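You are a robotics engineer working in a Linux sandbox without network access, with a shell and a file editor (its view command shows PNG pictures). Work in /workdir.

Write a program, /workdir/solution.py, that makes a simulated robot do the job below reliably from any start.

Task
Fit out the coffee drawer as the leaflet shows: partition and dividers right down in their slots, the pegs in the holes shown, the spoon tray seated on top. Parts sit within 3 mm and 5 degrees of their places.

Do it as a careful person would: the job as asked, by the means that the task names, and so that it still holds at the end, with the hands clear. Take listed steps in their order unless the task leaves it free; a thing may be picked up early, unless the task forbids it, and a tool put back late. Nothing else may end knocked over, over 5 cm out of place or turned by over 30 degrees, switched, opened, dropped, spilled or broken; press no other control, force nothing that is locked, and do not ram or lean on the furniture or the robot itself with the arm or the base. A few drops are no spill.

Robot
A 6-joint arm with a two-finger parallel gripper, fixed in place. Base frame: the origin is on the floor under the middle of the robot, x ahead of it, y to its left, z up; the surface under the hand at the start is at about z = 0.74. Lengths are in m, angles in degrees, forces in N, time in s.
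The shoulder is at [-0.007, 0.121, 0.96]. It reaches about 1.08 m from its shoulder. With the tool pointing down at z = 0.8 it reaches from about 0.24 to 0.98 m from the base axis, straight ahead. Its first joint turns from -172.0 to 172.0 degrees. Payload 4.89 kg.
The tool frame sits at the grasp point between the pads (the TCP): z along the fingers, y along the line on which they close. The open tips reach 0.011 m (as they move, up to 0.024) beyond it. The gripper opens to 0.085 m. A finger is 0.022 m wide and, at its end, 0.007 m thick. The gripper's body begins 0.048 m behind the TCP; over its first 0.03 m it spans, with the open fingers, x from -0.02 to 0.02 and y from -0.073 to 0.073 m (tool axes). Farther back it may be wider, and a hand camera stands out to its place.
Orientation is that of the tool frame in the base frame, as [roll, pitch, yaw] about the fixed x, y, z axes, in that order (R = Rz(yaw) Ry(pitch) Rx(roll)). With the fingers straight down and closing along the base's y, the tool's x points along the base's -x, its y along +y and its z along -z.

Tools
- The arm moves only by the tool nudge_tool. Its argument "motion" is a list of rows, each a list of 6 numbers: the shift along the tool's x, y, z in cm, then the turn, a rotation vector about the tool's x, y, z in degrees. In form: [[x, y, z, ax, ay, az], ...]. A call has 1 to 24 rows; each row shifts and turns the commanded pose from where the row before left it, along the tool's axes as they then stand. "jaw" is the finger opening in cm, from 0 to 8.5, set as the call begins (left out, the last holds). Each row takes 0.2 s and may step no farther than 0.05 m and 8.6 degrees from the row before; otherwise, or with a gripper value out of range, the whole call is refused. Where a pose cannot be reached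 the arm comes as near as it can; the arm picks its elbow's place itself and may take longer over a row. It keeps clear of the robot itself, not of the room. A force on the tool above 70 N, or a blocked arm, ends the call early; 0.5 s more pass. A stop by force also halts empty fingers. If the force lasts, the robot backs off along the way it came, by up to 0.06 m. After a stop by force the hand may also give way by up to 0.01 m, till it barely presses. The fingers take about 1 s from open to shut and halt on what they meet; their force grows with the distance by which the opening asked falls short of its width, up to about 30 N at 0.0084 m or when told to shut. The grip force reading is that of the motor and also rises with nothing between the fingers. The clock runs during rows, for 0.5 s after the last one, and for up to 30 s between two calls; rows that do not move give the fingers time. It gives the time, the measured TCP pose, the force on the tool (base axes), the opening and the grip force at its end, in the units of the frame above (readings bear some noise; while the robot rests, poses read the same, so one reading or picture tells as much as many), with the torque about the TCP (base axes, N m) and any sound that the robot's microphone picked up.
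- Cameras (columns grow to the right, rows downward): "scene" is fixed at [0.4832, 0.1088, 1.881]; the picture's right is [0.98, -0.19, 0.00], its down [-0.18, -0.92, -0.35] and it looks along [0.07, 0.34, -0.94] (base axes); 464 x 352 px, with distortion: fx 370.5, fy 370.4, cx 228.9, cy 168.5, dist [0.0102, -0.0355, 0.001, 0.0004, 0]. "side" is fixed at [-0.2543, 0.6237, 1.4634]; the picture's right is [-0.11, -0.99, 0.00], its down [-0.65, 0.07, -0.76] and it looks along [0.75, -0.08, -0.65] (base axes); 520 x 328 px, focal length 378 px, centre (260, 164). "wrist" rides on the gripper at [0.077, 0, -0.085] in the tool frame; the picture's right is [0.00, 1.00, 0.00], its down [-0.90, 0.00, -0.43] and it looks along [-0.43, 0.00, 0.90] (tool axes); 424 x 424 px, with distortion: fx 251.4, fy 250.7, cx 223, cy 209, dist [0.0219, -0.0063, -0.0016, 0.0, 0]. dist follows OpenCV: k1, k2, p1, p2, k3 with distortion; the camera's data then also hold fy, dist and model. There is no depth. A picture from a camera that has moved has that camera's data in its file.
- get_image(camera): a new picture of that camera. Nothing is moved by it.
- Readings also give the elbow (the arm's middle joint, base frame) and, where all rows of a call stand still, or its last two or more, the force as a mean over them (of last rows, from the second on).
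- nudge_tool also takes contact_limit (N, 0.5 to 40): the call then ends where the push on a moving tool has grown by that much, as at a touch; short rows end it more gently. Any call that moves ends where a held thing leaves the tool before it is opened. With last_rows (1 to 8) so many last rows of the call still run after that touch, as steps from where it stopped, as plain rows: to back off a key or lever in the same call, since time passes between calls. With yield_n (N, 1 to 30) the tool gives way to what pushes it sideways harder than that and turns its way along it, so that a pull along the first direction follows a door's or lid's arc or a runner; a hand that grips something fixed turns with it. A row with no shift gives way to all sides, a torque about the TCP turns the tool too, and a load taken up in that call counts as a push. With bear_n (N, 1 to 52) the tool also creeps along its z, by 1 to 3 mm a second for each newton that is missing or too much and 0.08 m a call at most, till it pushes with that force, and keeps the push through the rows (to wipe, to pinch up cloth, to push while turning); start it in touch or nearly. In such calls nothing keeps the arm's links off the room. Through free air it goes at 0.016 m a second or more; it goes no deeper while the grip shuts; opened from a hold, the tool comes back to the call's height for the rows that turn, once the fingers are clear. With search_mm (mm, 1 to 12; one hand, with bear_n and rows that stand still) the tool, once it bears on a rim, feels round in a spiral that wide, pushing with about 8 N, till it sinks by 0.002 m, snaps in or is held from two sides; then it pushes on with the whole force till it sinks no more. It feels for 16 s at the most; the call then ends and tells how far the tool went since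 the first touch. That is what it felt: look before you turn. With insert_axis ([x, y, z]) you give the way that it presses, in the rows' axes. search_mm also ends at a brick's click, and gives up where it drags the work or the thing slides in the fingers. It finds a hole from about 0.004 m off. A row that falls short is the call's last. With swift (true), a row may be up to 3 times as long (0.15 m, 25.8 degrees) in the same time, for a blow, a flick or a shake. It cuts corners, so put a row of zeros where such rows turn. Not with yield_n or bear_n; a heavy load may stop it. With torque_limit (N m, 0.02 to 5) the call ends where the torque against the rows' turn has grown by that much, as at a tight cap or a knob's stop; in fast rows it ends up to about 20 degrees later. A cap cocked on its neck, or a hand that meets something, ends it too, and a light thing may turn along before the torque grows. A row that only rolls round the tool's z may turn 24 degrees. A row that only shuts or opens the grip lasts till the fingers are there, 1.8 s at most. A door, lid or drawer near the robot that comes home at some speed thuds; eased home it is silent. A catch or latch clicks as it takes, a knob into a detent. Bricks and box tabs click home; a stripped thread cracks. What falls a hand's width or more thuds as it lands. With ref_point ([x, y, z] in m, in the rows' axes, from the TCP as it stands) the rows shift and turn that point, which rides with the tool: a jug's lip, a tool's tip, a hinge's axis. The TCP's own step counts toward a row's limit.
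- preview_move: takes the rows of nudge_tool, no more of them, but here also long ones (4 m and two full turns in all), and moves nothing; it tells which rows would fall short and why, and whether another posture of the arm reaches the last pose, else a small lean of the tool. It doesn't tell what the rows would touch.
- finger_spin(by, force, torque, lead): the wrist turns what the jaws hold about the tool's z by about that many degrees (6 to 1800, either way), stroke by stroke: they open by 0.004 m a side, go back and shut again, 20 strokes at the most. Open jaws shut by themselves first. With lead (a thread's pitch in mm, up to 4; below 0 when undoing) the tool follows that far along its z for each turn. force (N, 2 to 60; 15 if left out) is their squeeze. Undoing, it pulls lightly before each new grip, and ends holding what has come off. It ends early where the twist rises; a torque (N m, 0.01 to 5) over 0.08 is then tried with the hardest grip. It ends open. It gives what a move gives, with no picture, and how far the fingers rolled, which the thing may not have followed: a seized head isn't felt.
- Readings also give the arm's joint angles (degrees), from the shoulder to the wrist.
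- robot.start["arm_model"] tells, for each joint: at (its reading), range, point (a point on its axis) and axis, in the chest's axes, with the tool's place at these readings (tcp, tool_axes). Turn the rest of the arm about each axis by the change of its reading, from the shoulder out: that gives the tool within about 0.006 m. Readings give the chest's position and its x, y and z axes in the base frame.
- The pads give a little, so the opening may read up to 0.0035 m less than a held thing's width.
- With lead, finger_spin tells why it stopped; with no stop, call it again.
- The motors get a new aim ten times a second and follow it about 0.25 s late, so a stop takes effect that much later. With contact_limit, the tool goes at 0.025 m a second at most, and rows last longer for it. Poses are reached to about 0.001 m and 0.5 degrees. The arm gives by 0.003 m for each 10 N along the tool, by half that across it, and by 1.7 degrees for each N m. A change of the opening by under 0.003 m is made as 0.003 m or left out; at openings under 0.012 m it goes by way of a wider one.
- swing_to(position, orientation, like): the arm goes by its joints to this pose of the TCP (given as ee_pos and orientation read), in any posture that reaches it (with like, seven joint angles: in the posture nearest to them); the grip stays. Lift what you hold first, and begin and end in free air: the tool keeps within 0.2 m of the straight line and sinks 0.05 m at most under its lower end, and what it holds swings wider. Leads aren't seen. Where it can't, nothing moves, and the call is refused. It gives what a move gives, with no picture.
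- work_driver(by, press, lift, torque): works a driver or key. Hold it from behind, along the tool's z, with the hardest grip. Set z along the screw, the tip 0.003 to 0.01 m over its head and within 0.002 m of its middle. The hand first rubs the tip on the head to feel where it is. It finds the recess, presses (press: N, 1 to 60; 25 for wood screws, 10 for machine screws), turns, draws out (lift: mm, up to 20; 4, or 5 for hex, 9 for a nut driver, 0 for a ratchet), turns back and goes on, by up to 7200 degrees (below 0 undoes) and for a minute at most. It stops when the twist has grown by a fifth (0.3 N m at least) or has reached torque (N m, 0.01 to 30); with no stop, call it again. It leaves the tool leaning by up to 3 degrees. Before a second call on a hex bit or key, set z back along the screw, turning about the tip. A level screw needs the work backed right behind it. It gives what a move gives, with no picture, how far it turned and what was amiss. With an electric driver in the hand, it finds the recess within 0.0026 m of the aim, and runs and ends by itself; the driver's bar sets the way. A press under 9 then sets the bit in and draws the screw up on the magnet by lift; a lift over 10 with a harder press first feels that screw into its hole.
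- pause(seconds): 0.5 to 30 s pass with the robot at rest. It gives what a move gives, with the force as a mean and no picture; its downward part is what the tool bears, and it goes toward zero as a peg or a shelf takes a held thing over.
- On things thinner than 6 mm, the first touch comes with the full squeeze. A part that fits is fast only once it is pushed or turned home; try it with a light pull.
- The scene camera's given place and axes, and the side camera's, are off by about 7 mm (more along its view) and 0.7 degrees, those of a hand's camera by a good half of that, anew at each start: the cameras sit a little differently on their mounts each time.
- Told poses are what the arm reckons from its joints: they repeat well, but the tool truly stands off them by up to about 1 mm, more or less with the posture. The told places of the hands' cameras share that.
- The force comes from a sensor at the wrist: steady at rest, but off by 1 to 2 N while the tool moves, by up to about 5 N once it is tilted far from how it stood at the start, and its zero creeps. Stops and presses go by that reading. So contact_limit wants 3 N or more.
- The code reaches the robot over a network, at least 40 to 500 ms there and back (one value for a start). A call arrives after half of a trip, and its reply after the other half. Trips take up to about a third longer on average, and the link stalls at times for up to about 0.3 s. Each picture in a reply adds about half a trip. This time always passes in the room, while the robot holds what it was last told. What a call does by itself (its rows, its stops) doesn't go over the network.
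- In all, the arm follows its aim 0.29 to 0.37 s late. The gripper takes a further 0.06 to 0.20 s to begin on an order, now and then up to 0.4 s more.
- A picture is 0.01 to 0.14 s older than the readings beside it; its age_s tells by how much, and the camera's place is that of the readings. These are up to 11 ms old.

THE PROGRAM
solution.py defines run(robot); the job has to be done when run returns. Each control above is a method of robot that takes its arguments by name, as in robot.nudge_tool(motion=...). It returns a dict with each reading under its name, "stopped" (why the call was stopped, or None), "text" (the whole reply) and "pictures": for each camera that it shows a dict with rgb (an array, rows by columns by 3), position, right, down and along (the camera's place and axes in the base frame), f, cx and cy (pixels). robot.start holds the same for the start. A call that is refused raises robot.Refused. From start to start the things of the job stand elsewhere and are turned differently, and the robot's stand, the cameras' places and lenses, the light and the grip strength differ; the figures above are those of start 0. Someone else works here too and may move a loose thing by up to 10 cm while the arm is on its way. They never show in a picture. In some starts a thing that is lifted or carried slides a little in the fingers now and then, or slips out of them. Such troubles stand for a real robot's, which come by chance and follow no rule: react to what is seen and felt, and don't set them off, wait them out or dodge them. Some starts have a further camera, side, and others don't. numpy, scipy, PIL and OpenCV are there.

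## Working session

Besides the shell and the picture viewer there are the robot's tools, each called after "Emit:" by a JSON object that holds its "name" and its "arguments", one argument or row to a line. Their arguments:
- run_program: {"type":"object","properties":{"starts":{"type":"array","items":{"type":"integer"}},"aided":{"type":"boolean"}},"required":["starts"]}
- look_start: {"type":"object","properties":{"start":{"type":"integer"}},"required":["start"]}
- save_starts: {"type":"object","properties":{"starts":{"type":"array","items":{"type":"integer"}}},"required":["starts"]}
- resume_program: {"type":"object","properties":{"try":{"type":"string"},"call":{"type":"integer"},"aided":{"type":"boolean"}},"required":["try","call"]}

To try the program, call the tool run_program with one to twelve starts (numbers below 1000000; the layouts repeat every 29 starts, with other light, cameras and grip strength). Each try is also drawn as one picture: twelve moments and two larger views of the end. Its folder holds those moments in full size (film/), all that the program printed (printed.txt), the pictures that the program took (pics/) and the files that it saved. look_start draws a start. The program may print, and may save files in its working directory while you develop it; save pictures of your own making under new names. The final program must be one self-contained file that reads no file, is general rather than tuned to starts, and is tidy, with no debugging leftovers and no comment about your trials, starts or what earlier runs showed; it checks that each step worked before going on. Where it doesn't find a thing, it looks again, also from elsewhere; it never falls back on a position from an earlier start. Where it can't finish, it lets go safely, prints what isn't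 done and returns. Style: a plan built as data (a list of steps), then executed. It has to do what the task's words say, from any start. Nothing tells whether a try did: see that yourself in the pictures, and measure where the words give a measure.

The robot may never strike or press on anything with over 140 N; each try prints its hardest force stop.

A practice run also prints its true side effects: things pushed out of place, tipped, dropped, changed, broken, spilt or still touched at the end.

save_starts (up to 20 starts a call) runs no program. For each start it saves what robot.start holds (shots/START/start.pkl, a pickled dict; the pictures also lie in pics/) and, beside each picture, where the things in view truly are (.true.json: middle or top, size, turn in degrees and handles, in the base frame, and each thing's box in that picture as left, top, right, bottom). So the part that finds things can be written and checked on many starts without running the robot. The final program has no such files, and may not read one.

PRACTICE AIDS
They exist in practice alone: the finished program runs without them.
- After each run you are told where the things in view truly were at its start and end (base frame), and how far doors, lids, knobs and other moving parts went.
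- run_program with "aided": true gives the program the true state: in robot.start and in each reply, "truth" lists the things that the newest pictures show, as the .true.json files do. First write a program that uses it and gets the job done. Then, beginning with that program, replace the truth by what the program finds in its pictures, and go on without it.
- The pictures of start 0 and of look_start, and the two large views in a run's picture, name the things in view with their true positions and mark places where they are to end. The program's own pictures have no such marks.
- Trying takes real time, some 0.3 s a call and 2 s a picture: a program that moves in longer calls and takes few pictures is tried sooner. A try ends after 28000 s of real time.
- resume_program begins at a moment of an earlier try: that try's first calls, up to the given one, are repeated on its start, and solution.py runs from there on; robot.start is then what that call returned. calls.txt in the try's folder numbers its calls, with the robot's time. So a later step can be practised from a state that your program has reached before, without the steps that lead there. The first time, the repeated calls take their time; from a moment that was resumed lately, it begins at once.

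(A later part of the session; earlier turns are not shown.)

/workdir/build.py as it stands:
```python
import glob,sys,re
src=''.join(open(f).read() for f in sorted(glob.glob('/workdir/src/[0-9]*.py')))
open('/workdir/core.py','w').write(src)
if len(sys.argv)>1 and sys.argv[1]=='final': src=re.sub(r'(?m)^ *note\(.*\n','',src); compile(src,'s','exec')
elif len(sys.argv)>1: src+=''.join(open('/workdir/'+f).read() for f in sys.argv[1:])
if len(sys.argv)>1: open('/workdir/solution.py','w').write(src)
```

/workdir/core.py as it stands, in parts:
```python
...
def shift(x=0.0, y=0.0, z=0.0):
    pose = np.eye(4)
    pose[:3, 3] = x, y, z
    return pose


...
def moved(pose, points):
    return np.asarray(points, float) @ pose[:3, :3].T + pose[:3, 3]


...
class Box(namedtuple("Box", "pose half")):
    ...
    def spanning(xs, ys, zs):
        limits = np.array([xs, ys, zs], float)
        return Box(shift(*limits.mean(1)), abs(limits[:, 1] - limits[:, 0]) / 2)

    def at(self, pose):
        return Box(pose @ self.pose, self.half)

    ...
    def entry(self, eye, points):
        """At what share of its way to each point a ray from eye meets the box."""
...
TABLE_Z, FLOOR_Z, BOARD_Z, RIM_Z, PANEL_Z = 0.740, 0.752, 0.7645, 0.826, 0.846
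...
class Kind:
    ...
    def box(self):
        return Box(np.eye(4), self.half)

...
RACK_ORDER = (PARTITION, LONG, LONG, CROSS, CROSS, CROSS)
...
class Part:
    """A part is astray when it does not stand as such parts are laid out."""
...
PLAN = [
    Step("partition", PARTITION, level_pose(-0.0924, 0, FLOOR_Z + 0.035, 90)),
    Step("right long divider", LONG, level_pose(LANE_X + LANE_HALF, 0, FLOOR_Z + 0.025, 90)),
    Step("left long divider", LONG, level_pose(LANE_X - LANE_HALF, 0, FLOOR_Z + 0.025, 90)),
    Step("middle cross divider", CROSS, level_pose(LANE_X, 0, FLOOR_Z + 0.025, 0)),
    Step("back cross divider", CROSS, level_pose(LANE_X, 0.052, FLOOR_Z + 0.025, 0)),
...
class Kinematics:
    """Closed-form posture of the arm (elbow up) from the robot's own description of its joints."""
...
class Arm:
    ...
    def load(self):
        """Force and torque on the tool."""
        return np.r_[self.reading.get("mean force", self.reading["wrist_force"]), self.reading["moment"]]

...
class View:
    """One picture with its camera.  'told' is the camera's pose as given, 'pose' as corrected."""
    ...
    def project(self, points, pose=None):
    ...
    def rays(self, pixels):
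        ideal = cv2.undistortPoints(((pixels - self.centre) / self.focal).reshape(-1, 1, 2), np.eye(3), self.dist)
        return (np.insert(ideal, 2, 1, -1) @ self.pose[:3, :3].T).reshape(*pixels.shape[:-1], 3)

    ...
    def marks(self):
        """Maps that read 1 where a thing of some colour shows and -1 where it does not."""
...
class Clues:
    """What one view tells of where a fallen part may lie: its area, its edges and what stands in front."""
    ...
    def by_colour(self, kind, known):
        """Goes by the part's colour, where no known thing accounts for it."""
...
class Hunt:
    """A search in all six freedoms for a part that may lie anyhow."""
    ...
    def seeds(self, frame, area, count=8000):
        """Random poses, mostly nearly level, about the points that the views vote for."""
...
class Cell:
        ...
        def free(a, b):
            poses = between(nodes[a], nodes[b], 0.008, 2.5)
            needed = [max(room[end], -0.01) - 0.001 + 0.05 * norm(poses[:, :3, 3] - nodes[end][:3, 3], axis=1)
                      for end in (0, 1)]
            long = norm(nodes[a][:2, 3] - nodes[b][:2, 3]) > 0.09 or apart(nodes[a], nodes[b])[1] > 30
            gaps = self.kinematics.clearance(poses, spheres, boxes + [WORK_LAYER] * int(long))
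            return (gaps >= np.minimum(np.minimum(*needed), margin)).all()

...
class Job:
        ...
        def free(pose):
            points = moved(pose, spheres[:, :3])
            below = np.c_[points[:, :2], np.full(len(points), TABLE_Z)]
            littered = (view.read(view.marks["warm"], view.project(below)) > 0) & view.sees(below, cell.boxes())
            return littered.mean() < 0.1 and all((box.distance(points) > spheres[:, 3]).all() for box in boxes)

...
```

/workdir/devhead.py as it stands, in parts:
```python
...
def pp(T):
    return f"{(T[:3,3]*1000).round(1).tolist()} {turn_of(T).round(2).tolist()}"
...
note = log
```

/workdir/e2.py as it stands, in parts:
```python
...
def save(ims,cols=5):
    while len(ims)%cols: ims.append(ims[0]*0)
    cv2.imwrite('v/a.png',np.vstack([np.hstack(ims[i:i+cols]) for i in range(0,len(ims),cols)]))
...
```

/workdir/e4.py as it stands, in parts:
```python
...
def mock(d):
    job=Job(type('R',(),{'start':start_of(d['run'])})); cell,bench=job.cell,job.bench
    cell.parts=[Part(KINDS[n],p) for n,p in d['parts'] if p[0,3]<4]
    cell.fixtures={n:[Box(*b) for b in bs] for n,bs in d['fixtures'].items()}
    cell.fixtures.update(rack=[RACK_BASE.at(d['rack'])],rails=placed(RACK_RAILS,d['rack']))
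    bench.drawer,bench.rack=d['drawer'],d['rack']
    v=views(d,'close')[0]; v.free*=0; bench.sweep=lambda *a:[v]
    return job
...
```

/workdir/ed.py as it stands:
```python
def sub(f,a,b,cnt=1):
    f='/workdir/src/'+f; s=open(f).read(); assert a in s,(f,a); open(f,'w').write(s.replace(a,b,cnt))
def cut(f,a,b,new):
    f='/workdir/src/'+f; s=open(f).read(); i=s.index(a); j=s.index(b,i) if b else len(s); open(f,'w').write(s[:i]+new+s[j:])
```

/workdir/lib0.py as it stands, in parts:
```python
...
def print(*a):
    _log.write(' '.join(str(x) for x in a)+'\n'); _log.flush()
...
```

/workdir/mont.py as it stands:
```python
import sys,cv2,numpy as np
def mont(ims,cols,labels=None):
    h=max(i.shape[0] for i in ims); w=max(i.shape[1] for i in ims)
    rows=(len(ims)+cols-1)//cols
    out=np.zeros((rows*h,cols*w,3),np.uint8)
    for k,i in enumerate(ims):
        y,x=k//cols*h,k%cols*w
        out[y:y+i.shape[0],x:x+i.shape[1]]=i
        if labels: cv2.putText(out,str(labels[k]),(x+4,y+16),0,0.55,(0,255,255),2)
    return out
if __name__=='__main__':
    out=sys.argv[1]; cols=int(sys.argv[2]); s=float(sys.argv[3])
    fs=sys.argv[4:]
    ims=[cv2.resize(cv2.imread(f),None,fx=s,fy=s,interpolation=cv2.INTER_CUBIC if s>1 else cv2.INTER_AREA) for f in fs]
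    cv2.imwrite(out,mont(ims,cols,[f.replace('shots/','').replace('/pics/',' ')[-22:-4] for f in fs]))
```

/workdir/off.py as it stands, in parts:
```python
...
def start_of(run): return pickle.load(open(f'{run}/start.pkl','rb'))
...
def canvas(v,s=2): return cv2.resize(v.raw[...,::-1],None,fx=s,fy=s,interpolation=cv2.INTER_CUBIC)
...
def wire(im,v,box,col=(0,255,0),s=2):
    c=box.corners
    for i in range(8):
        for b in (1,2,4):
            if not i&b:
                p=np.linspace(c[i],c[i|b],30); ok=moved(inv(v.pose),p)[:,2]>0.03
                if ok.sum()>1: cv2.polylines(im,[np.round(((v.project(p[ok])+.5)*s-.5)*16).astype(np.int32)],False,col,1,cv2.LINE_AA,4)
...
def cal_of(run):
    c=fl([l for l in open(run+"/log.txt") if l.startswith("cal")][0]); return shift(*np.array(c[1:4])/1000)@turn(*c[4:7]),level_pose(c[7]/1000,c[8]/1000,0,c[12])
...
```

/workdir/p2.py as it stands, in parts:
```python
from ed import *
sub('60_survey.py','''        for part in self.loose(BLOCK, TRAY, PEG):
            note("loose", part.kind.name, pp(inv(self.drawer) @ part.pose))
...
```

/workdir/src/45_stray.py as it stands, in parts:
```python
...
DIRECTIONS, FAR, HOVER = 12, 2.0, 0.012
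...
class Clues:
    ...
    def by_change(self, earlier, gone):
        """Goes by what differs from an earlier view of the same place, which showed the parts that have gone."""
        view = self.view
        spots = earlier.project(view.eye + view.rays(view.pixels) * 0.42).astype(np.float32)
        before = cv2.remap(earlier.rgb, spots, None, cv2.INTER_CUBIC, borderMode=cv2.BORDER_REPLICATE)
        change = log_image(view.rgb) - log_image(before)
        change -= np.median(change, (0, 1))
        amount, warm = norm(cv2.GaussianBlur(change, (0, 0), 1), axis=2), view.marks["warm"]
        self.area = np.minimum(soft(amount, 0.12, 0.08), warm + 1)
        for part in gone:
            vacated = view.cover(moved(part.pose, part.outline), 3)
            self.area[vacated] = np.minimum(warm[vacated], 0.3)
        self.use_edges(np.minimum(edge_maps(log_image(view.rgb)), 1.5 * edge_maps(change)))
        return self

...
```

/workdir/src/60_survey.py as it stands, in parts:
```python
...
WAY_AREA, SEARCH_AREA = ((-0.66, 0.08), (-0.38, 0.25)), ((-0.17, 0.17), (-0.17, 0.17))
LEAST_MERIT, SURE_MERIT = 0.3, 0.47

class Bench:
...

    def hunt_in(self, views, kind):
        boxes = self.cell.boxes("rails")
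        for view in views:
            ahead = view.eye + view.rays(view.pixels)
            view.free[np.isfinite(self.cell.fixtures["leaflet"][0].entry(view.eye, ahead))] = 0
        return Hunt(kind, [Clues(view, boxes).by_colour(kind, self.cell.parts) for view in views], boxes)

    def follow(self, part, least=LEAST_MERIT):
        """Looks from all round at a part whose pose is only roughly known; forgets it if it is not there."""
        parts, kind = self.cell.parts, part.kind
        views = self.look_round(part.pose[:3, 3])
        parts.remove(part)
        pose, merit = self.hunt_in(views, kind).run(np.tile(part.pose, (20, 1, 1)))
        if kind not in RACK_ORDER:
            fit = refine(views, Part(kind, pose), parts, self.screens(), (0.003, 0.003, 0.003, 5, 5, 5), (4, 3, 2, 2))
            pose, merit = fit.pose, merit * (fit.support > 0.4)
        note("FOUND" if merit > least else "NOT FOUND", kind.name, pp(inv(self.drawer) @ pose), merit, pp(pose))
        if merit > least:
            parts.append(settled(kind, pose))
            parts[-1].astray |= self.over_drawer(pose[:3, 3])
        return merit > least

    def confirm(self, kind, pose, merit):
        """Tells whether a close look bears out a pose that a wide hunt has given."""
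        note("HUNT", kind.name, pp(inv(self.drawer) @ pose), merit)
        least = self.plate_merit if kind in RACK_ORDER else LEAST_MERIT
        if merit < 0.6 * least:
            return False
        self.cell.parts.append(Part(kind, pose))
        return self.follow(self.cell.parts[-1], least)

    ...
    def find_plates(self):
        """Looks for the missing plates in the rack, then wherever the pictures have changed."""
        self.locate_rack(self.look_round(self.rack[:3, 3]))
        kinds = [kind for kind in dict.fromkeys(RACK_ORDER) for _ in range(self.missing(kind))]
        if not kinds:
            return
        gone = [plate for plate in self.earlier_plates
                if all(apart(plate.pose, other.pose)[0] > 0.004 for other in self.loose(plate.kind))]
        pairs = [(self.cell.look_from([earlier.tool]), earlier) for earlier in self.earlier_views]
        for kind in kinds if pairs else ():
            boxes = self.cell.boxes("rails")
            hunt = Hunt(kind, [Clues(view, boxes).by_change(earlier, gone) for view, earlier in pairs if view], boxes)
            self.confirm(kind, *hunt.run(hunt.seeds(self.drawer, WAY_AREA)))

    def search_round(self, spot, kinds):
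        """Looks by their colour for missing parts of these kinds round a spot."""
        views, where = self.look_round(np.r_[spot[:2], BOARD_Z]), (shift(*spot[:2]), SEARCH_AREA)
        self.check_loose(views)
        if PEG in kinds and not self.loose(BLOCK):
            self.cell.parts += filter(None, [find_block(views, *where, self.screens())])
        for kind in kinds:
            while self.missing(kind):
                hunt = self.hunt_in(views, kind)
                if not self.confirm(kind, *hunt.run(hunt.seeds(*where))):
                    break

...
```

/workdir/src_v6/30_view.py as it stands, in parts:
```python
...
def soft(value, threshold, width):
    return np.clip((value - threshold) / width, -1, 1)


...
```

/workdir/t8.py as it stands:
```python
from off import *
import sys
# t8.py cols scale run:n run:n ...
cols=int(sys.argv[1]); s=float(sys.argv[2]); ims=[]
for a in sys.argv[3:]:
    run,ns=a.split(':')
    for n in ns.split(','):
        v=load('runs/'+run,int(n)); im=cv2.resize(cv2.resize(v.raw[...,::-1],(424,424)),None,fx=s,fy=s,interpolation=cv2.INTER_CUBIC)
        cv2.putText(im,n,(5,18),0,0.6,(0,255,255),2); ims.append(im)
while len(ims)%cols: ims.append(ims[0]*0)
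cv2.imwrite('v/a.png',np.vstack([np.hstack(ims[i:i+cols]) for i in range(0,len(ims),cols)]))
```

View /workdir/v/a.png

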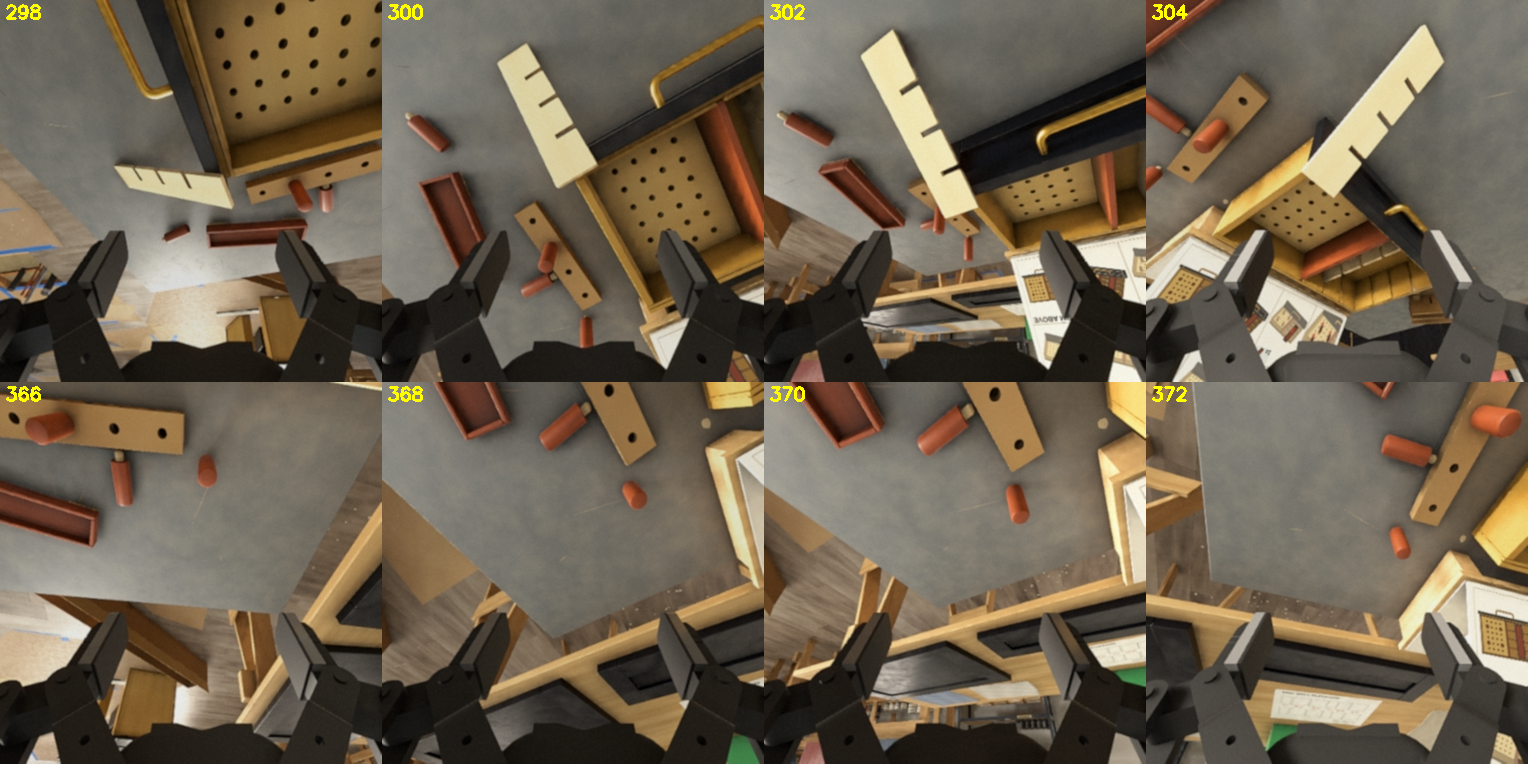

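```bash
cd /workdir && cat off.py dd.py | head -70; cat src/30_view.py | head -120
```

```text
from core import *
import pickle,glob,time,os
from mont import mont
def pp(T): return f"{(T[:3,3]*1000).round(1).tolist()} {turn_of(T).round(2).tolist()}"
def start_of(run): return pickle.load(open(f'{run}/start.pkl','rb'))
def load(run,n,tint=None,corr=np.eye(4)):
    p=pickle.load(open(f'{run}/v{n:03d}.pkl','rb')); p['rgb']=cv2.imdecode(p['rgb'],1)
    v=View(p,tint,corr); v.truth=p['truth']; v.n=n; v.raw=p['rgb']; v.gap=p['gap']
    if p['rgb'].shape[0]==424:
        s=start_of(run); f=View(s['pictures']['wrist']); a=Arm(type('R',(),{'start':s}))
        v.tool=v.told@inv(f.told)@a.pose
        for box in hand_boxes(p['gap']): v.free[v.cover(box.at(v.tool).corners,2)]=0
    return v
def nums(run): return [int(f[-7:-4]) for f in sorted(glob.glob(f'{run}/v???.pkl'))]
def wrist_nums(run): return [int(l.split()[0][1:]) for l in open(f'{run}/log.txt') if l.strip().endswith('image wrist')]
def canvas(v,s=2): return cv2.resize(v.raw[...,::-1],None,fx=s,fy=s,interpolation=cv2.INTER_CUBIC)
def dots(im,px,col=(0,255,0),s=2,r=1):
    for p in np.reshape(px,(-1,2)): cv2.circle(im,tuple(np.round(((p+.5)*s-.5)*16).astype(int).tolist()),r*16,col,-1,cv2.LINE_AA,4)
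def wire(im,v,box,col=(0,255,0),s=2):
    c=box.corners
    for i in range(8):
        for b in (1,2,4):
            if not i&b:
                p=np.linspace(c[i],c[i|b],30); ok=moved(inv(v.pose),p)[:,2]>0.03
                if ok.sum()>1: cv2.polylines(im,[np.round(((v.project(p[ok])+.5)*s-.5)*16).astype(np.int32)],False,col,1,cv2.LINE_AA,4)
def fl(s): return [float(x) for x in __import__("re").findall(r"-?\d+\.?\d*",s)]
def cal_of(run):
    c=fl([l for l in open(run+"/log.txt") if l.startswith("cal")][0]); return shift(*np.array(c[1:4])/1000)@turn(*c[4:7]),level_pose(c[7]/1000,c[8]/1000,0,c[12])
import core as _c; _c.note=print; _c.pp=pp
def hull(im,v,pts,col=(0,255,0),s=2):
    h=cv2.convexHull(np.round(((v.project(pts)+.5)*s-.5)*16).astype(np.int32)); cv2.polylines(im,[h],True,col,1,cv2.LINE_AA,4)
from off import *
KINDS={k.name:k for k in (PARTITION,LONG,CROSS,PEG,TRAY,BLOCK)}
def drops(run):
    L=open(run+'/log.txt').read().split('\n'); imgs=[]; out=[]; cur=None
    for l in L:
        if l.endswith('image wrist'): imgs.append(int(l.split()[0][1:]))
        if l.startswith('REFS'): refs=imgs[-5:]
        if l.startswith('AFTER'): k=int(l.split()[1]); imgs=[]
        if l.startswith('CLOSE'): after=imgs; imgs=[]
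        if l.startswith('END'):
            d=pickle.load(open(f'{run}/drop{k}.pkl','rb')); d.update(run=run,k=k,refs=refs if k<6 else [],after=after,close=imgs[:]); out.append(d)
    return out
def views(d,key): return [load(d['run'],n,d['tint'],d['corr']) for n in d[key]]
ALL=[d for run in sorted(glob.glob('runs/024*')+glob.glob('runs/025*')) for d in drops(run)]
if __name__=='__main__':
    ims=[]
    for i,d in enumerate(ALL):
        v=views(d,'close')[1]; im=canvas(v,1)[:300]; cv2.putText(im,f"{i} {d['run'][9:]} {d['k']}",(5,18),0,0.6,(0,255,255),2); ims.append(cv2.resize(im,None,fx=.75,fy=.75,interpolation=cv2.INTER_AREA))
    while len(ims)%6: ims.append(ims[0]*0)
    cv2.imwrite('v/a.png',np.vstack([np.hstack(ims[i:i+6]) for i in range(0,len(ims),6)]))


# ------------------------------------------------------------------------------------ pictures

def soft(value, threshold, width):
    return np.clip((value - threshold) / width, -1, 1)


def table_tint(rgb):
    """The colour cast of a picture, read off its grey parts."""
    pixels = np.log(cv2.blur(rgb, (5, 5))[::4, ::4].reshape(-1, 3) + 4.0)
    tints, tint = pixels - pixels[:, 1:2], np.zeros(3)
    for width in (0.2, 0.1):
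        grey = (abs(tints - tint).max(1) < width) & (pixels[:, 1] > 4.0) & (pixels[:, 1] < 5.3)
        if grey.sum() > 100:
            tint = np.median(tints[grey], 0)
    return np.exp(tint)


class View:
    """One picture with its camera.  'told' is the camera's pose as given, 'pose' as corrected."""

    def __init__(self, picture, tint=None, correction=np.eye(4)):
        rgb = np.asarray(picture["rgb"], np.float32)
        self.tint = table_tint(rgb) if tint is None else tint
        self.rgb = (rgb / self.tint).astype(np.float32)
        self.focal = np.array([picture["f"], picture.get("fy", picture["f"])], float)
        self.centre = np.array([picture["cx"], picture["cy"]], float) - 0.5
        self.dist = np.array(picture.get("dist", np.zeros(5)), float)
        self.told = shift(*picture["position"])
        axes = np.array([picture["right"], picture["down"], picture["along"]], float).T
        self.told[:3, :3] = Rotation.from_matrix(axes).as_matrix()
        self.pose = self.told @ correction
        self.free = np.ones(rgb.shape[:2], np.float32)
        self.tool = None

    @property
    def eye(self):
        return self.pose[:3, 3]

    def project(self, points, pose=None):
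        local = moved(inv(self.pose if pose is None else pose), points)
        depth = np.maximum(local[..., 2], 1e-3)
        x, y = np.clip(local[..., 0] / depth, -30, 30), np.clip(local[..., 1] / depth, -30, 30)
        k1, k2, p1, p2, k3 = self.dist
        r2 = np.minimum(x * x + y * y, 1.6)
        gain = 1 + r2 * (k1 + r2 * (k2 + r2 * k3))
        bent = np.stack([x * gain + 2 * p1 * x * y + p2 * (r2 + 2 * x * x),
                         y * gain + 2 * p2 * x * y + p1 * (r2 + 2 * y * y)], -1)
        return bent * self.focal + self.centre

    @property
    def pixels(self):
        return np.indices(self.free.shape, float)[::-1].transpose(1, 2, 0)

    def rays(self, pixels):
        ideal = cv2.undistortPoints(((pixels - self.centre) / self.focal).reshape(-1, 1, 2), np.eye(3), self.dist)
        return (np.insert(ideal, 2, 1, -1) @ self.pose[:3, :3].T).reshape(*pixels.shape[:-1], 3)

    def on_plane(self, pixels, z):
        rays = self.rays(pixels)
        return self.eye + rays * ((z - self.eye[2]) / np.minimum(rays[:, 2:], -1e-3))

    def cover(self, points, grow=0):
        """Mask of the pixels that the convex body with these corners covers."""
        mask = np.zeros(self.free.shape, np.uint8)
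        hull = cv2.convexHull(np.round(self.project(points) * 16).astype(np.int32))
        cv2.fillConvexPoly(mask, hull, 1, shift=4)
        return cv2.dilate(mask, np.ones((2 * grow + 1, 2 * grow + 1), np.uint8)) > 0

    def read(self, image, pixels, order=1):
        return map_coordinates(image, [pixels[..., 1], pixels[..., 0]], order=order, cval=0.0)

    def sees(self, points, boxes=()):
        seen = self.read(self.free, self.project(points)) > 0.99
        for box in boxes:
            seen &= box.entry(self.eye, points) > 0.99
        return seen

    @cached_property
    def levels(self):
        """Channels that are linear in the light, for placing edges."""
        r, g, b = np.moveaxis(self.rgb, 2, 0)
        return {"red": r - 1.55 * g + 0.55 * b, "light": (r + g) / 2, "dark": -(r + g) / 2, "blue": b,
                "pale": (r + g) / 2 - 0.3 * b, "brown": r - 0.7 * b}

    @cached_property
    def marks(self):
        """Maps that read 1 where a thing of some colour shows and -1 where it does not."""
        r, g, b = np.moveaxis(np.log(cv2.GaussianBlur(self.rgb, (0, 0), 0.7) + 4), 2, 0)
        red = soft((r - g) - 0.55 * (g - b), 0.22, 0.08)
        warm = soft(0.6 * (r - g) + (g - b), 0.19, 0.08)
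        light, grey = (r + g) / 2, (warm < 0) & (self.free > 0)
        grey_level = np.median(light[grey] if grey.any() else light)
        return {"red": red, "warm": warm, "wood": np.minimum(warm, -red),
                "white": np.minimum(soft(b, grey_level + 0.15, 0.1), soft(r - b, 0.3, -0.05)),
                "pale": np.minimum(soft(b - cv2.GaussianBlur(b, (0, 0), 6), 0.0, 0.4), 2 * warm + 1) - (red > 0),
                "ridge": soft(light - cv2.GaussianBlur(light, (0, 0), 5), 0.0, 0.3)}


Patch = namedtuple("Patch", "mark points weight")
Outline = namedtuple("Outline", "level corners")


def score_map(views, patches, frame, xs, ys, yaws, cell, boxes=(), marks=None):
    """How well a pattern fits at each yaw, y and x of a level frame, from -1 to 1."""
    pad = int(max(norm(patch.points[:, :2], axis=1).max() for patch in patches) / cell) + 2
    width, height = int((xs[1] - xs[0]) / cell) + 1, int((ys[1] - ys[0]) / cell) + 1
    x, y = np.meshgrid(xs[0] + np.arange(-pad, width + pad) * cell,
                       ys[0] + np.arange(-pad, height + pad) * cell)
    scores, maps = np.zeros((len(yaws), height, width), np.float32), {}
    for patch in patches:
        for z in np.unique(patch.points[:, 2]):
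            if (patch.mark, z) not in maps:
                ground = moved(frame, np.stack([x, y, np.full_like(x, z)], -1))
                seen = np.array([view.sees(ground, boxes) for view in views])
                values = np.array([view.read((marks[view] if marks else view.marks)[patch.mark],
                                             view.project(ground)) for view in views])
                maps[patch.mark, z] = ((values * seen).sum(0) / np.maximum(seen.sum(0), 1)).astype(np.float32)
            layer = maps[patch.mark, z] * np.float32(patch.weight / len(patch.points))
```

```bash
cd /workdir && cat > t12.py <<'EOF'
from off import *
ims=[]
for run in sorted(glob.glob('runs/026*'))+sorted(glob.glob('runs/030*')):
    s=start_of(run); v=View(s['pictures']['scene']); corr,dr=cal_of(run)
    x,y=np.meshgrid(np.arange(-0.9,0.8,0.004),np.arange(0.6,-0.7,-0.004))
    px=v.project(moved(dr,np.stack([x,y,0*x+TABLE_Z],-1))).astype(np.float32)
    im=cv2.remap(np.ascontiguousarray(s['pictures']['scene']['rgb'][...,::-1]),px,None,cv2.INTER_LINEAR)
    f=lambda x,y:(int((x+0.9)/0.004),int((0.6-y)/0.004))
    cv2.rectangle(im,f(-0.66,0.27),f(0.45,-0.42),(0,255,0),1); cv2.putText(im,run[9:],(5,18),0,0.6,(0,255,255),2); ims.append(im)
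cv2.imwrite('v/a.png',np.vstack([np.hstack(ims[i:i+4]) for i in range(0,12,4)]))
EOF
python3 t12.py
```

```text
(no output)
```

View /workdir/v/a.png

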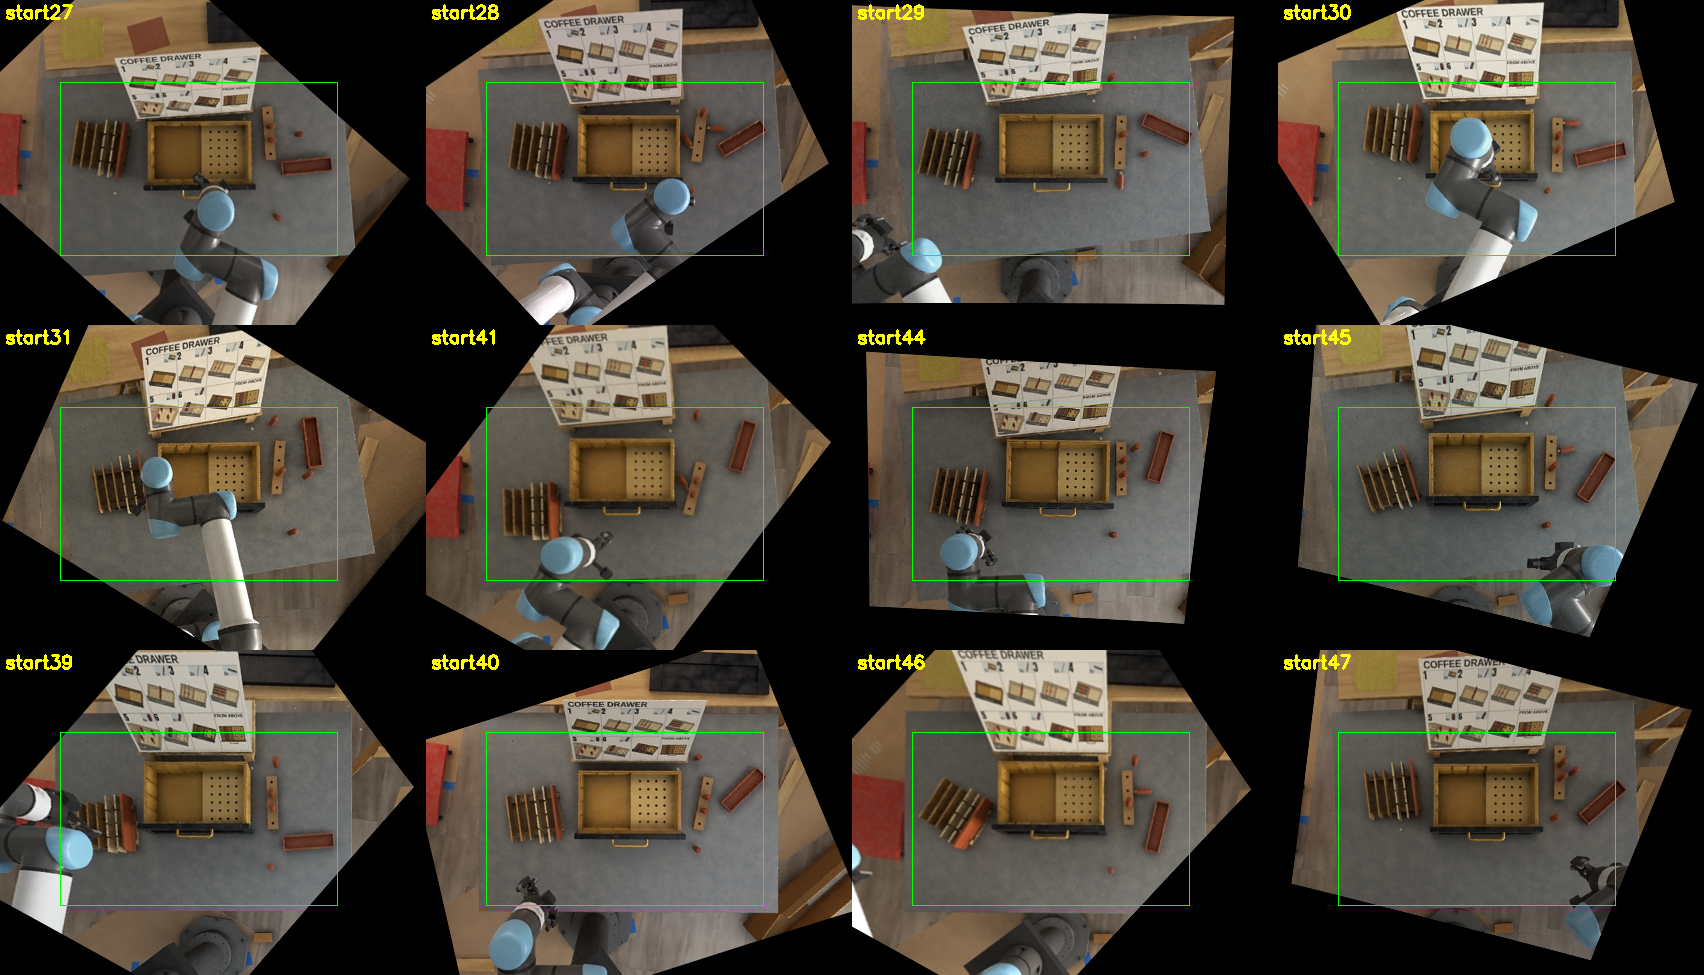

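```bash
cd /workdir && cat > /tmp/p.py <<'EOF'
from ed import *
cut('60_survey.py','    def hunt_in(','    def follow(','''    def hunt_in(self, views, kind):
        """A hunt by colour, in which the leaflet and the room round the table do not count."""
        boxes, leaflet = self.cell.boxes("rails"), self.cell.fixtures["leaflet"][0]
        table = (PLATE_GROUND if kind in RACK_ORDER else LOOSE_GROUND).at(self.drawer)
        for view in views:
            ahead = view.eye + view.rays(view.pixels)
            view.free[np.isfinite(leaflet.entry(view.eye, ahead)) | np.isinf(table.entry(view.eye, ahead))] = 0
        return Hunt(kind, [Clues(view, boxes).by_colour(kind, self.cell.parts) for view in views], boxes)

''')
sub('60_survey.py','LEAST_MERIT, SURE','''PLATE_GROUND = Box.spanning((-0.68, 0.47), (-0.41, 0.28), (TABLE_Z, 0.76))
LOOSE_GROUND = Box.spanning((-0.66, 0.55), (-0.45, 0.38), (TABLE_Z, 0.80))
LEAST_MERIT, SURE''')
EOF
PYTHONPATH=. python3 /tmp/p.py; python3 build.py; cat > e6.py <<'EOF'
from e4 import *
def restore(run):
    g=pickle.load(open(f'runs/{run}/giveup.pkl','rb'))
    job=mock(ALL[0]); cell,bench=job.cell,job.bench
    cell.kinematics=Kinematics(start_of('runs/'+run))
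    cell.parts=[Part(KINDS[n],p,a) for n,p,a in g['parts'] if not a]; cell.fixtures={n:[Box(*b) for b in bs] for n,bs in g['fixtures'].items()}
    bench.drawer,bench.rack=g['drawer'],g['rack']
    return job,g,[Part(KINDS[n],p,a) for n,p,a in g['parts'] if a]
if __name__=='__main__':
  ims=[]
  for a in sys.argv[1:]:
    run,ns,xy=a.split(':'); job,g,_=restore(run); bench=job.bench; kind=PLAN[g['k']].kind
    V=[load('runs/'+run,int(n),g['tint'],g['corr']) for n in ns.split(',')]
    for seed in range(3):
        h=bench.hunt_in(V,kind); h.rng=np.random.default_rng(seed); t0=time.time()
        pose,m=h.run(h.seeds(shift(*moved(bench.drawer,(*fl(xy),0))[:2]),SEARCH_AREA)); print(run,pp(inv(bench.drawer)@pose),round(m,2),round(time.time()-t0,1))
    for v in V:
        im=canvas(v,1); im[v.free==0]//=3; wire(im,v,kind.box.at(pose),s=1); ims.append(im)
  save(ims,4)
EOF
python3 lg.py runs/030_start39 | sed -n '/LOST cross divider \[-1.8/,$p' | grep -E 'image|HUNT|FOUND|rack ' | tr '\n' ' ' | sed 's/ image wrist//g' | cut -c1-900; echo; python3 e6.py 030_start46:298,300,302,304:0.07,-0.141 030_start46:366,368,370,372:0.3,0.15 030_start46:347,349,351,353:0.3,-0.15
```

```text
#487 #489 #491 track [-0.1, 0.2, 0.0] [0.0, 0.0, 0.09] 0.7259 286 #494 #496 #498 #500 rack [-461.0, -106.0, 0.0] [0.0, 0.0, 94.0] 0.6801 #502 #504 #506 #508 #510 HUNT cross divider [24.5, 7.1, 767.1] [62.57, 81.31, 81.64] 0.5077 #513 #515 #517 #519 NOT FOUND cross divider [23.9, 10.0, 767.1] [62.61, 81.94, 79.79] 0.3931 [698.2, 452.7, 767.1] [79.75, 54.17, 52.95] #523 #525 #527 #529 HUNT cross divider [103.7, -0.3, 774.3] [1.44, 6.7, 90.03] 0.5357 #533 #535 #537 #539 NOT FOUND cross divider [101.8, 4.1, 791.1] [-0.44, -7.96, 88.81] 0.3752 [757.0, 401.2, 791.1] [-2.74, -6.93, 52.0] #543 #545 #547 #549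 HUNT cross divider [559.6, -199.2, 764.2] [122.17, 39.63, 12.13] 0.5241 #553 #555 #557 #559 NOT FOUND cross divider [596.7, -210.0, 804.6] [-42.38, 21.28, 30.15] 0.3374 [1024.6, -66.9, 804.6] [-33.08, 33.18, -4.62] #562 #564 #566 #568 HUNT cross divider [341.5, 431.1, 784.6] [58.08, 26.41, 1

030_start46 [105.0, -11.8, 802.7] [-6.22, -4.12, 90.08] 0.46 4.5
030_start46 [104.5, -11.2, 801.6] [5.49, -3.63, -88.92] 0.47 4.4
030_start46 [104.7, -8.7, 801.6] [-4.77, -5.31, 90.51] 0.48 4.5
030_start46 [196.2, 6.8, 759.7] [-89.72, 84.07, -56.77] 0.39 4.1
030_start46 [196.3, 7.0, 759.2] [81.34, 90.23, 52.27] 0.39 4.3
030_start46 [195.7, 2.4, 758.4] [78.81, 89.44, 53.78] 0.39 4.2
030_start46 [112.2, 8.7, 761.4] [20.51, 21.46, 89.29] 0.34 4.3
030_start46 [89.3, -78.1, 861.8] [-54.74, 47.49, -96.28] 0.27 4.6
030_start46 [90.0, -49.3, 889.4] [-53.3, 20.46, -102.49] 0.25 4.3
```

View /workdir/v/a.png

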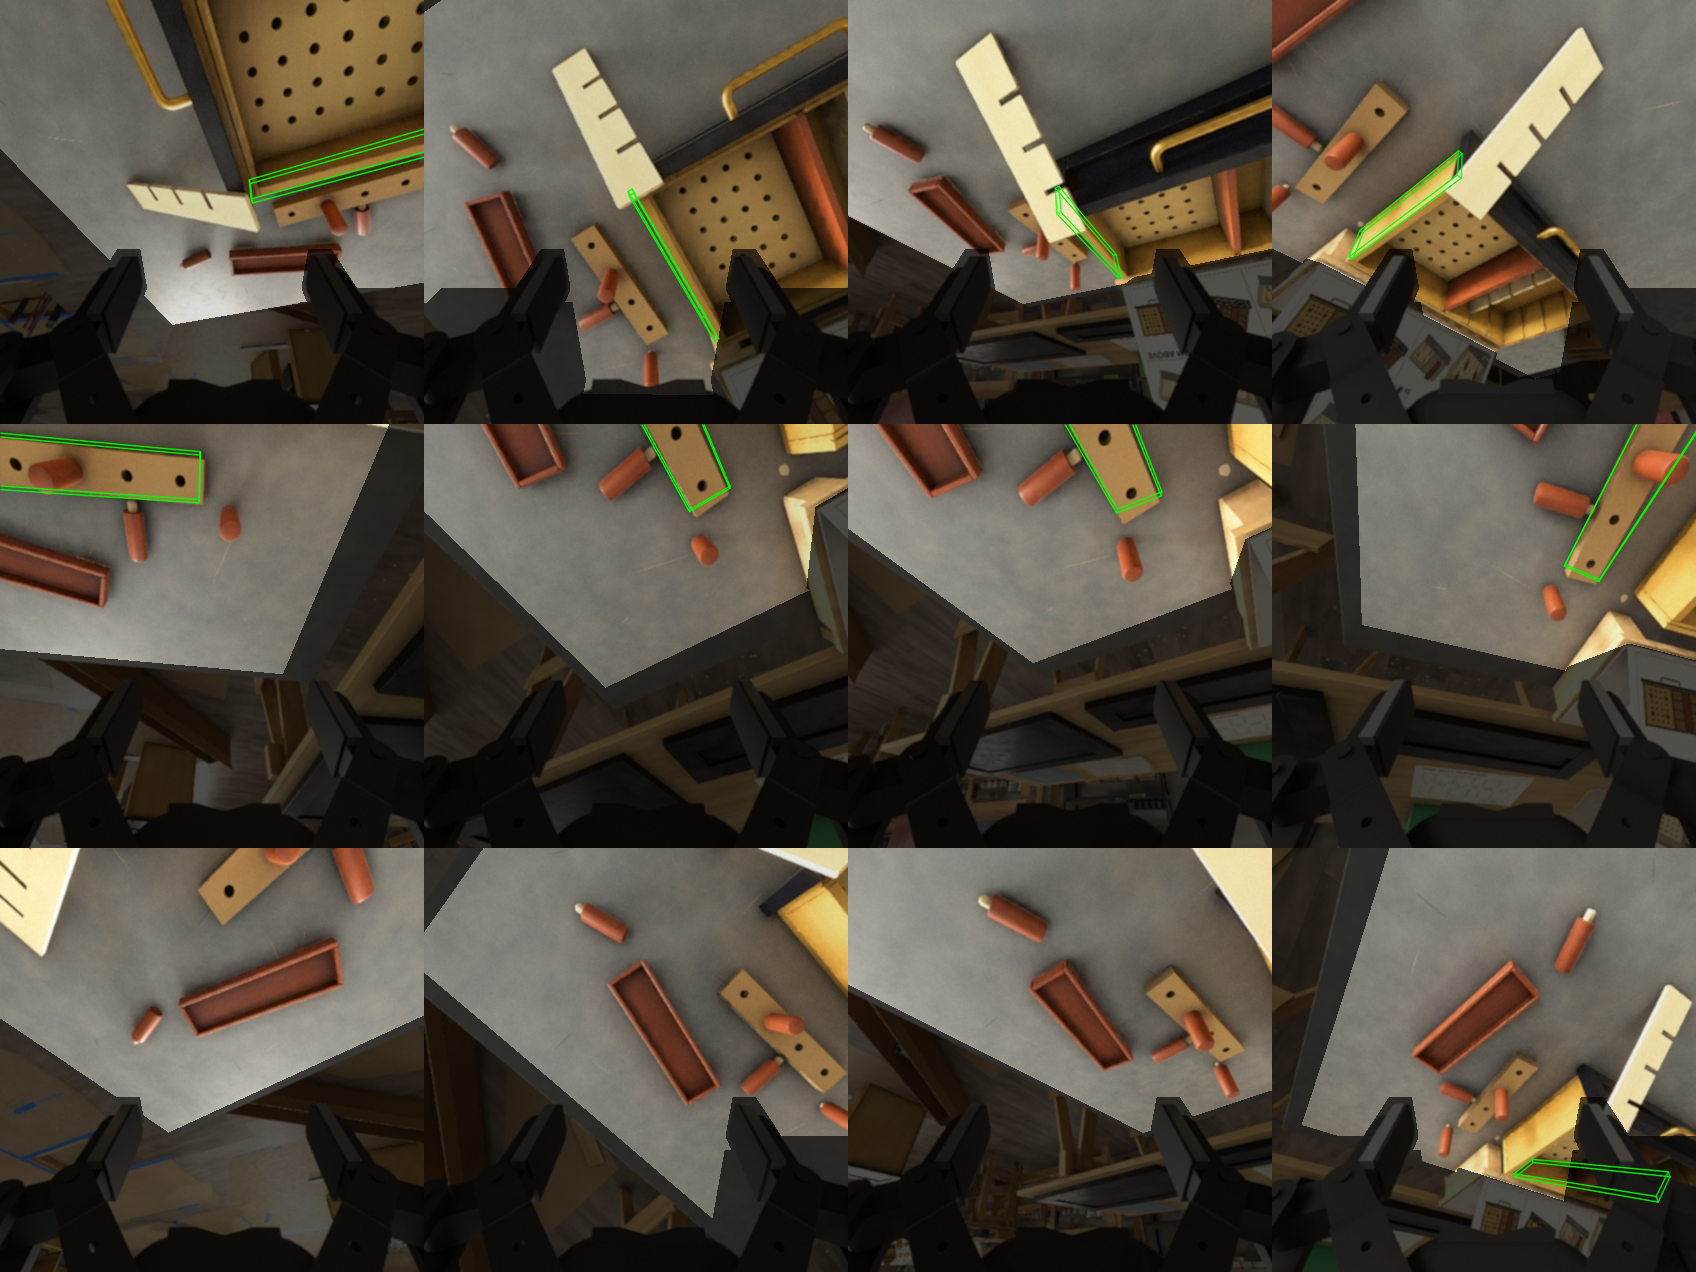

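```bash
cd /workdir && cat > /tmp/q.py <<'EOF'
from e6 import *
job,g,_=restore('030_start46')
print(g['tint'])
for n,p in ((298,(190,205)),(300,(165,110)),(302,(150,110)),(304,(300,100))):
    v=load('runs/030_start46',n,g['tint'],g['corr']); print(v.raw[p[1],p[0]],v.rgb[p[1],p[0]].round(),{k:round(float(m[p[1],p[0]]),2) for k,m in v.marks.items()}, v.raw[100,20])
EOF
PYTHONPATH=. python3 /tmp/q.py; grep -n '"wood"\|"warm"\|"white"\|"pale"' src/*.py | cut -c1-170
```

```text
src/10_model.py:181:LONG = Kind("long divider", (0.216, 0.006, 0.050), "pale", (-0.052, 0.0, 0.052), 1)
src/30_view.py:85:                "pale": (r + g) / 2 - 0.3 * b, "brown": r - 0.7 * b}
src/30_view.py:95:        return {"red": red, "warm": warm, "wood": np.minimum(warm, -red),
src/30_view.py:96:                "white": np.minimum(soft(b, grey_level + 0.15, 0.1), soft(r - b, 0.3, -0.05)),
src/30_view.py:97:                "pale": np.minimum(soft(b - cv2.GaussianBlur(b, (0, 0), 6), 0.0, 0.4), 2 * warm + 1) - (red > 0),
src/40_find.py:16:    peaks &= (cv2.blur(view.marks["wood"], circle.shape) > 0.2) & (view.free > 0)
src/40_find.py:97:            Patch("warm", lattice((-length + 0.004, length - 0.004), y, top), 0.2),
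src/40_find.py:98:            Patch("warm", lattice((-length - 0.006, length + 0.006), y, top), -0.2)]
src/40_find.py:105:    return [Patch("warm", lattice(along, across, 0.752), 1.0), Patch("warm", around, -1.0),
src/40_find.py:136:    frame, score = search(views, [Patch("white", border(0.005), 1.0), Patch("white", border(-0.006), -1.0)],
src/40_find.py:162:    marks = {view: {"wood": np.maximum(view.marks["wood"], np.minimum(view.marks["red"], 0))} for view in views}
src/40_find.py:163:    pose, score = search(views, slab_patches("wood", BLOCK.half, 0.76), frame, *area, np.arange(0, 180, 3),
src/40_find.py:220:        values = [view.read(view.levels["pale"], view.project(points))[view.sees(points, boxes)] for view in views]
src/45_stray.py:48:            self.area = np.minimum(self.view.marks["wood"], np.where(self.depth < FAR, 0.3, 1))
src/45_stray.py:63:        amount, warm = norm(cv2.GaussianBlur(change, (0, 0), 1), axis=2), view.marks["warm"]
src/45_stray.py:223:            votes.append(((clue.view.marks["pale"][rows, columns] * seen)[None], seen[None]))
src/70_job.py:89:            littered = (view.read(view.marks["warm"], view.project(below)) > 0) & view.sees(below, cell.boxes())Traceback (most recent call last):
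  File "/tmp/q.py", line 1, in <module>
    from e6 import *
  File "/workdir/e6.py", line 1, in <module>
    from e4 import *
  File "/workdir/e4.py", line 1, in <module>
    from e2 import *
  File "/workdir/e2.py", line 1, in <module>
    from dd import *
  File "/workdir/dd.py", line 1, in <module>
    from off import *
  File "/workdir/off.py", line 1, in <module>
    from core import *
  File "/workdir/core.py", line 13, in <module>
    import cv2
ModuleNotFoundError: No module named 'cv2'
```

```bash
cd /workdir && cp /tmp/q.py q.py && python3 q.py
```

```text
[1.041626   1.         0.90470713]
[218 207 163] [209. 207. 180.] {'red': -1.0, 'warm': -0.6, 'wood': -0.6, 'white': 1.0, 'pale': -0.19, 'ridge': 0.05} [104 102  96]
[220 211 164] [211. 211. 181.] {'red': -1.0, 'warm': -0.48, 'wood': -0.48, 'white': 1.0, 'pale': 0.05, 'ridge': 0.04} [129 129 123]
[241 229 176] [231. 229. 195.] {'red': -1.0, 'warm': -0.32, 'wood': -0.32, 'white': 1.0, 'pale': 0.12, 'ridge': 0.16} [146 145 137]
[204 188 143] [196. 188. 158.] {'red': -1.0, 'warm': 0.13, 'wood': 0.13, 'white': 1.0, 'pale': 0.49, 'ridge': 0.76} [94 89 80]
```

```bash
cd /workdir && cat > p.py <<'EOF'
from ed import *
sub('30_view.py','''        return {"red": red, "warm": warm, "wood": np.minimum(warm, -red),
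''','''        cream = np.minimum(soft(g - b, 0.09, 0.04), soft(light, grey_level + 0.25, 0.1))
        return {"red": red, "warm": warm, "wood": np.minimum(warm, -red), "tinted": np.maximum(warm, cream),
''')
sub('45_stray.py','''            self.area = np.minimum(self.view.marks["wood"], np.where(self.depth < FAR, 0.3, 1))
''','''            marks = self.view.marks
            self.area = np.min([marks["tinted"], -marks["red"], np.where(self.depth < FAR, 0.3, 1)], axis=0)
''')
sub('45_stray.py','''        amount, warm = norm(cv2.GaussianBlur(change, (0, 0), 1), axis=2), view.marks["warm"]
        self.area = np.minimum(soft(amount, 0.12, 0.08), warm + 1)''','''        amount, tinted = norm(cv2.GaussianBlur(change, (0, 0), 1), axis=2), view.marks["tinted"]
        self.area = np.minimum(soft(amount, 0.12, 0.08), tinted + 1)''')
sub('45_stray.py','np.minimum(warm[vacated], 0.3)','np.minimum(tinted[vacated], 0.3)')
sub('70_job.py','view.marks["warm"]','view.marks["tinted"]')
sub('60_survey.py','''    def confirm(self, kind, pose, merit):
        """Tells whether a close look bears out a pose that a wide hunt has given."""
        note("HUNT", kind.name, pp(inv(self.drawer) @ pose), merit)
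        least = self.plate_merit if kind in RACK_ORDER else LEAST_MERIT
''','''    def confirm(self, kind, pose, merit, least):
        """Tells whether a close look bears out a pose that a wide hunt has given."""
        note("HUNT", kind.name, pp(inv(self.drawer) @ pose), merit)
''')
sub('60_survey.py','''            self.confirm(kind, *hunt.run(hunt.seeds(self.drawer, WAY_AREA)))''','''            pose, merit = hunt.run(hunt.seeds(self.drawer, WAY_AREA))
            self.confirm(kind, pose, merit, LEAST_MERIT if merit > SURE_MERIT else self.plate_merit)''')
sub('60_survey.py','''                hunt = self.hunt_in(views, kind)
                if not self.confirm(kind, *hunt.run(hunt.seeds(*where))):''','''                hunt, least = self.hunt_in(views, kind), self.plate_merit if kind in RACK_ORDER else LEAST_MERIT
                if not self.confirm(kind, *hunt.run(hunt.seeds(*where)), least):''')
EOF
python3 p.py; python3 build.py; python3 e6.py 030_start46:298,300,302,304:0.07,-0.141 030_start39:523,525,527,529:0,0; sed -n 30,50p e2.py
```

```text
030_start46 [93.6, -205.2, 804.1] [94.87, -49.13, -91.15] 0.8 4.5
030_start46 [93.6, -205.1, 804.6] [95.2, -49.51, -91.05] 0.8 4.6
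030_start46 [93.5, -205.2, 804.9] [95.82, -49.89, -91.2] 0.8 4.5
030_start39 [-166.3, -18.0, 780.5] [-114.17, -114.4, 24.27] 0.51 4.5
030_start39 [-36.5, 122.5, 807.4] [24.42, 1.45, 0.36] 0.51 4.0
030_start39 [-50.8, 117.9, 818.7] [24.57, 10.43, 2.25] 0.47 4.1
  for i in map(int,sys.argv[1:]):
    d=ALL[i]; k=KINDS[d['kind']]; parts,boxes=world(d); t0=time.time()
    if d['refs']:
        cl=[Clues.of_change(a,boxes,b,Part(k,d['origin'])) for a,b in zip(views(d,'after'),views(d,'refs'))]
        h=Hunt(k,cl,boxes); pose,m=h.run(h.seeds(d['drawer'],(-0.66,0.05),(-0.35,0.25)),WIDE_HUNT)
    else:
        cl=[Clues.of_red(a,boxes,parts) for a in views(d,'close')]
        h=Hunt(k,cl,boxes); pose,m=h.run(h.seeds(shift(*d['last'][:2]),(-0.2,0.2),(-0.2,0.2)),WIDE_HUNT)
    report(i,d,pose,m,t0); ims+=tile(i,d,pose,1)
  save(ims)
```

```bash
cd /workdir && python3 t8.py 5 0.8 030_start39:502,504,506,508,510,513,515,517,519,523
```

```text
(no output)
```

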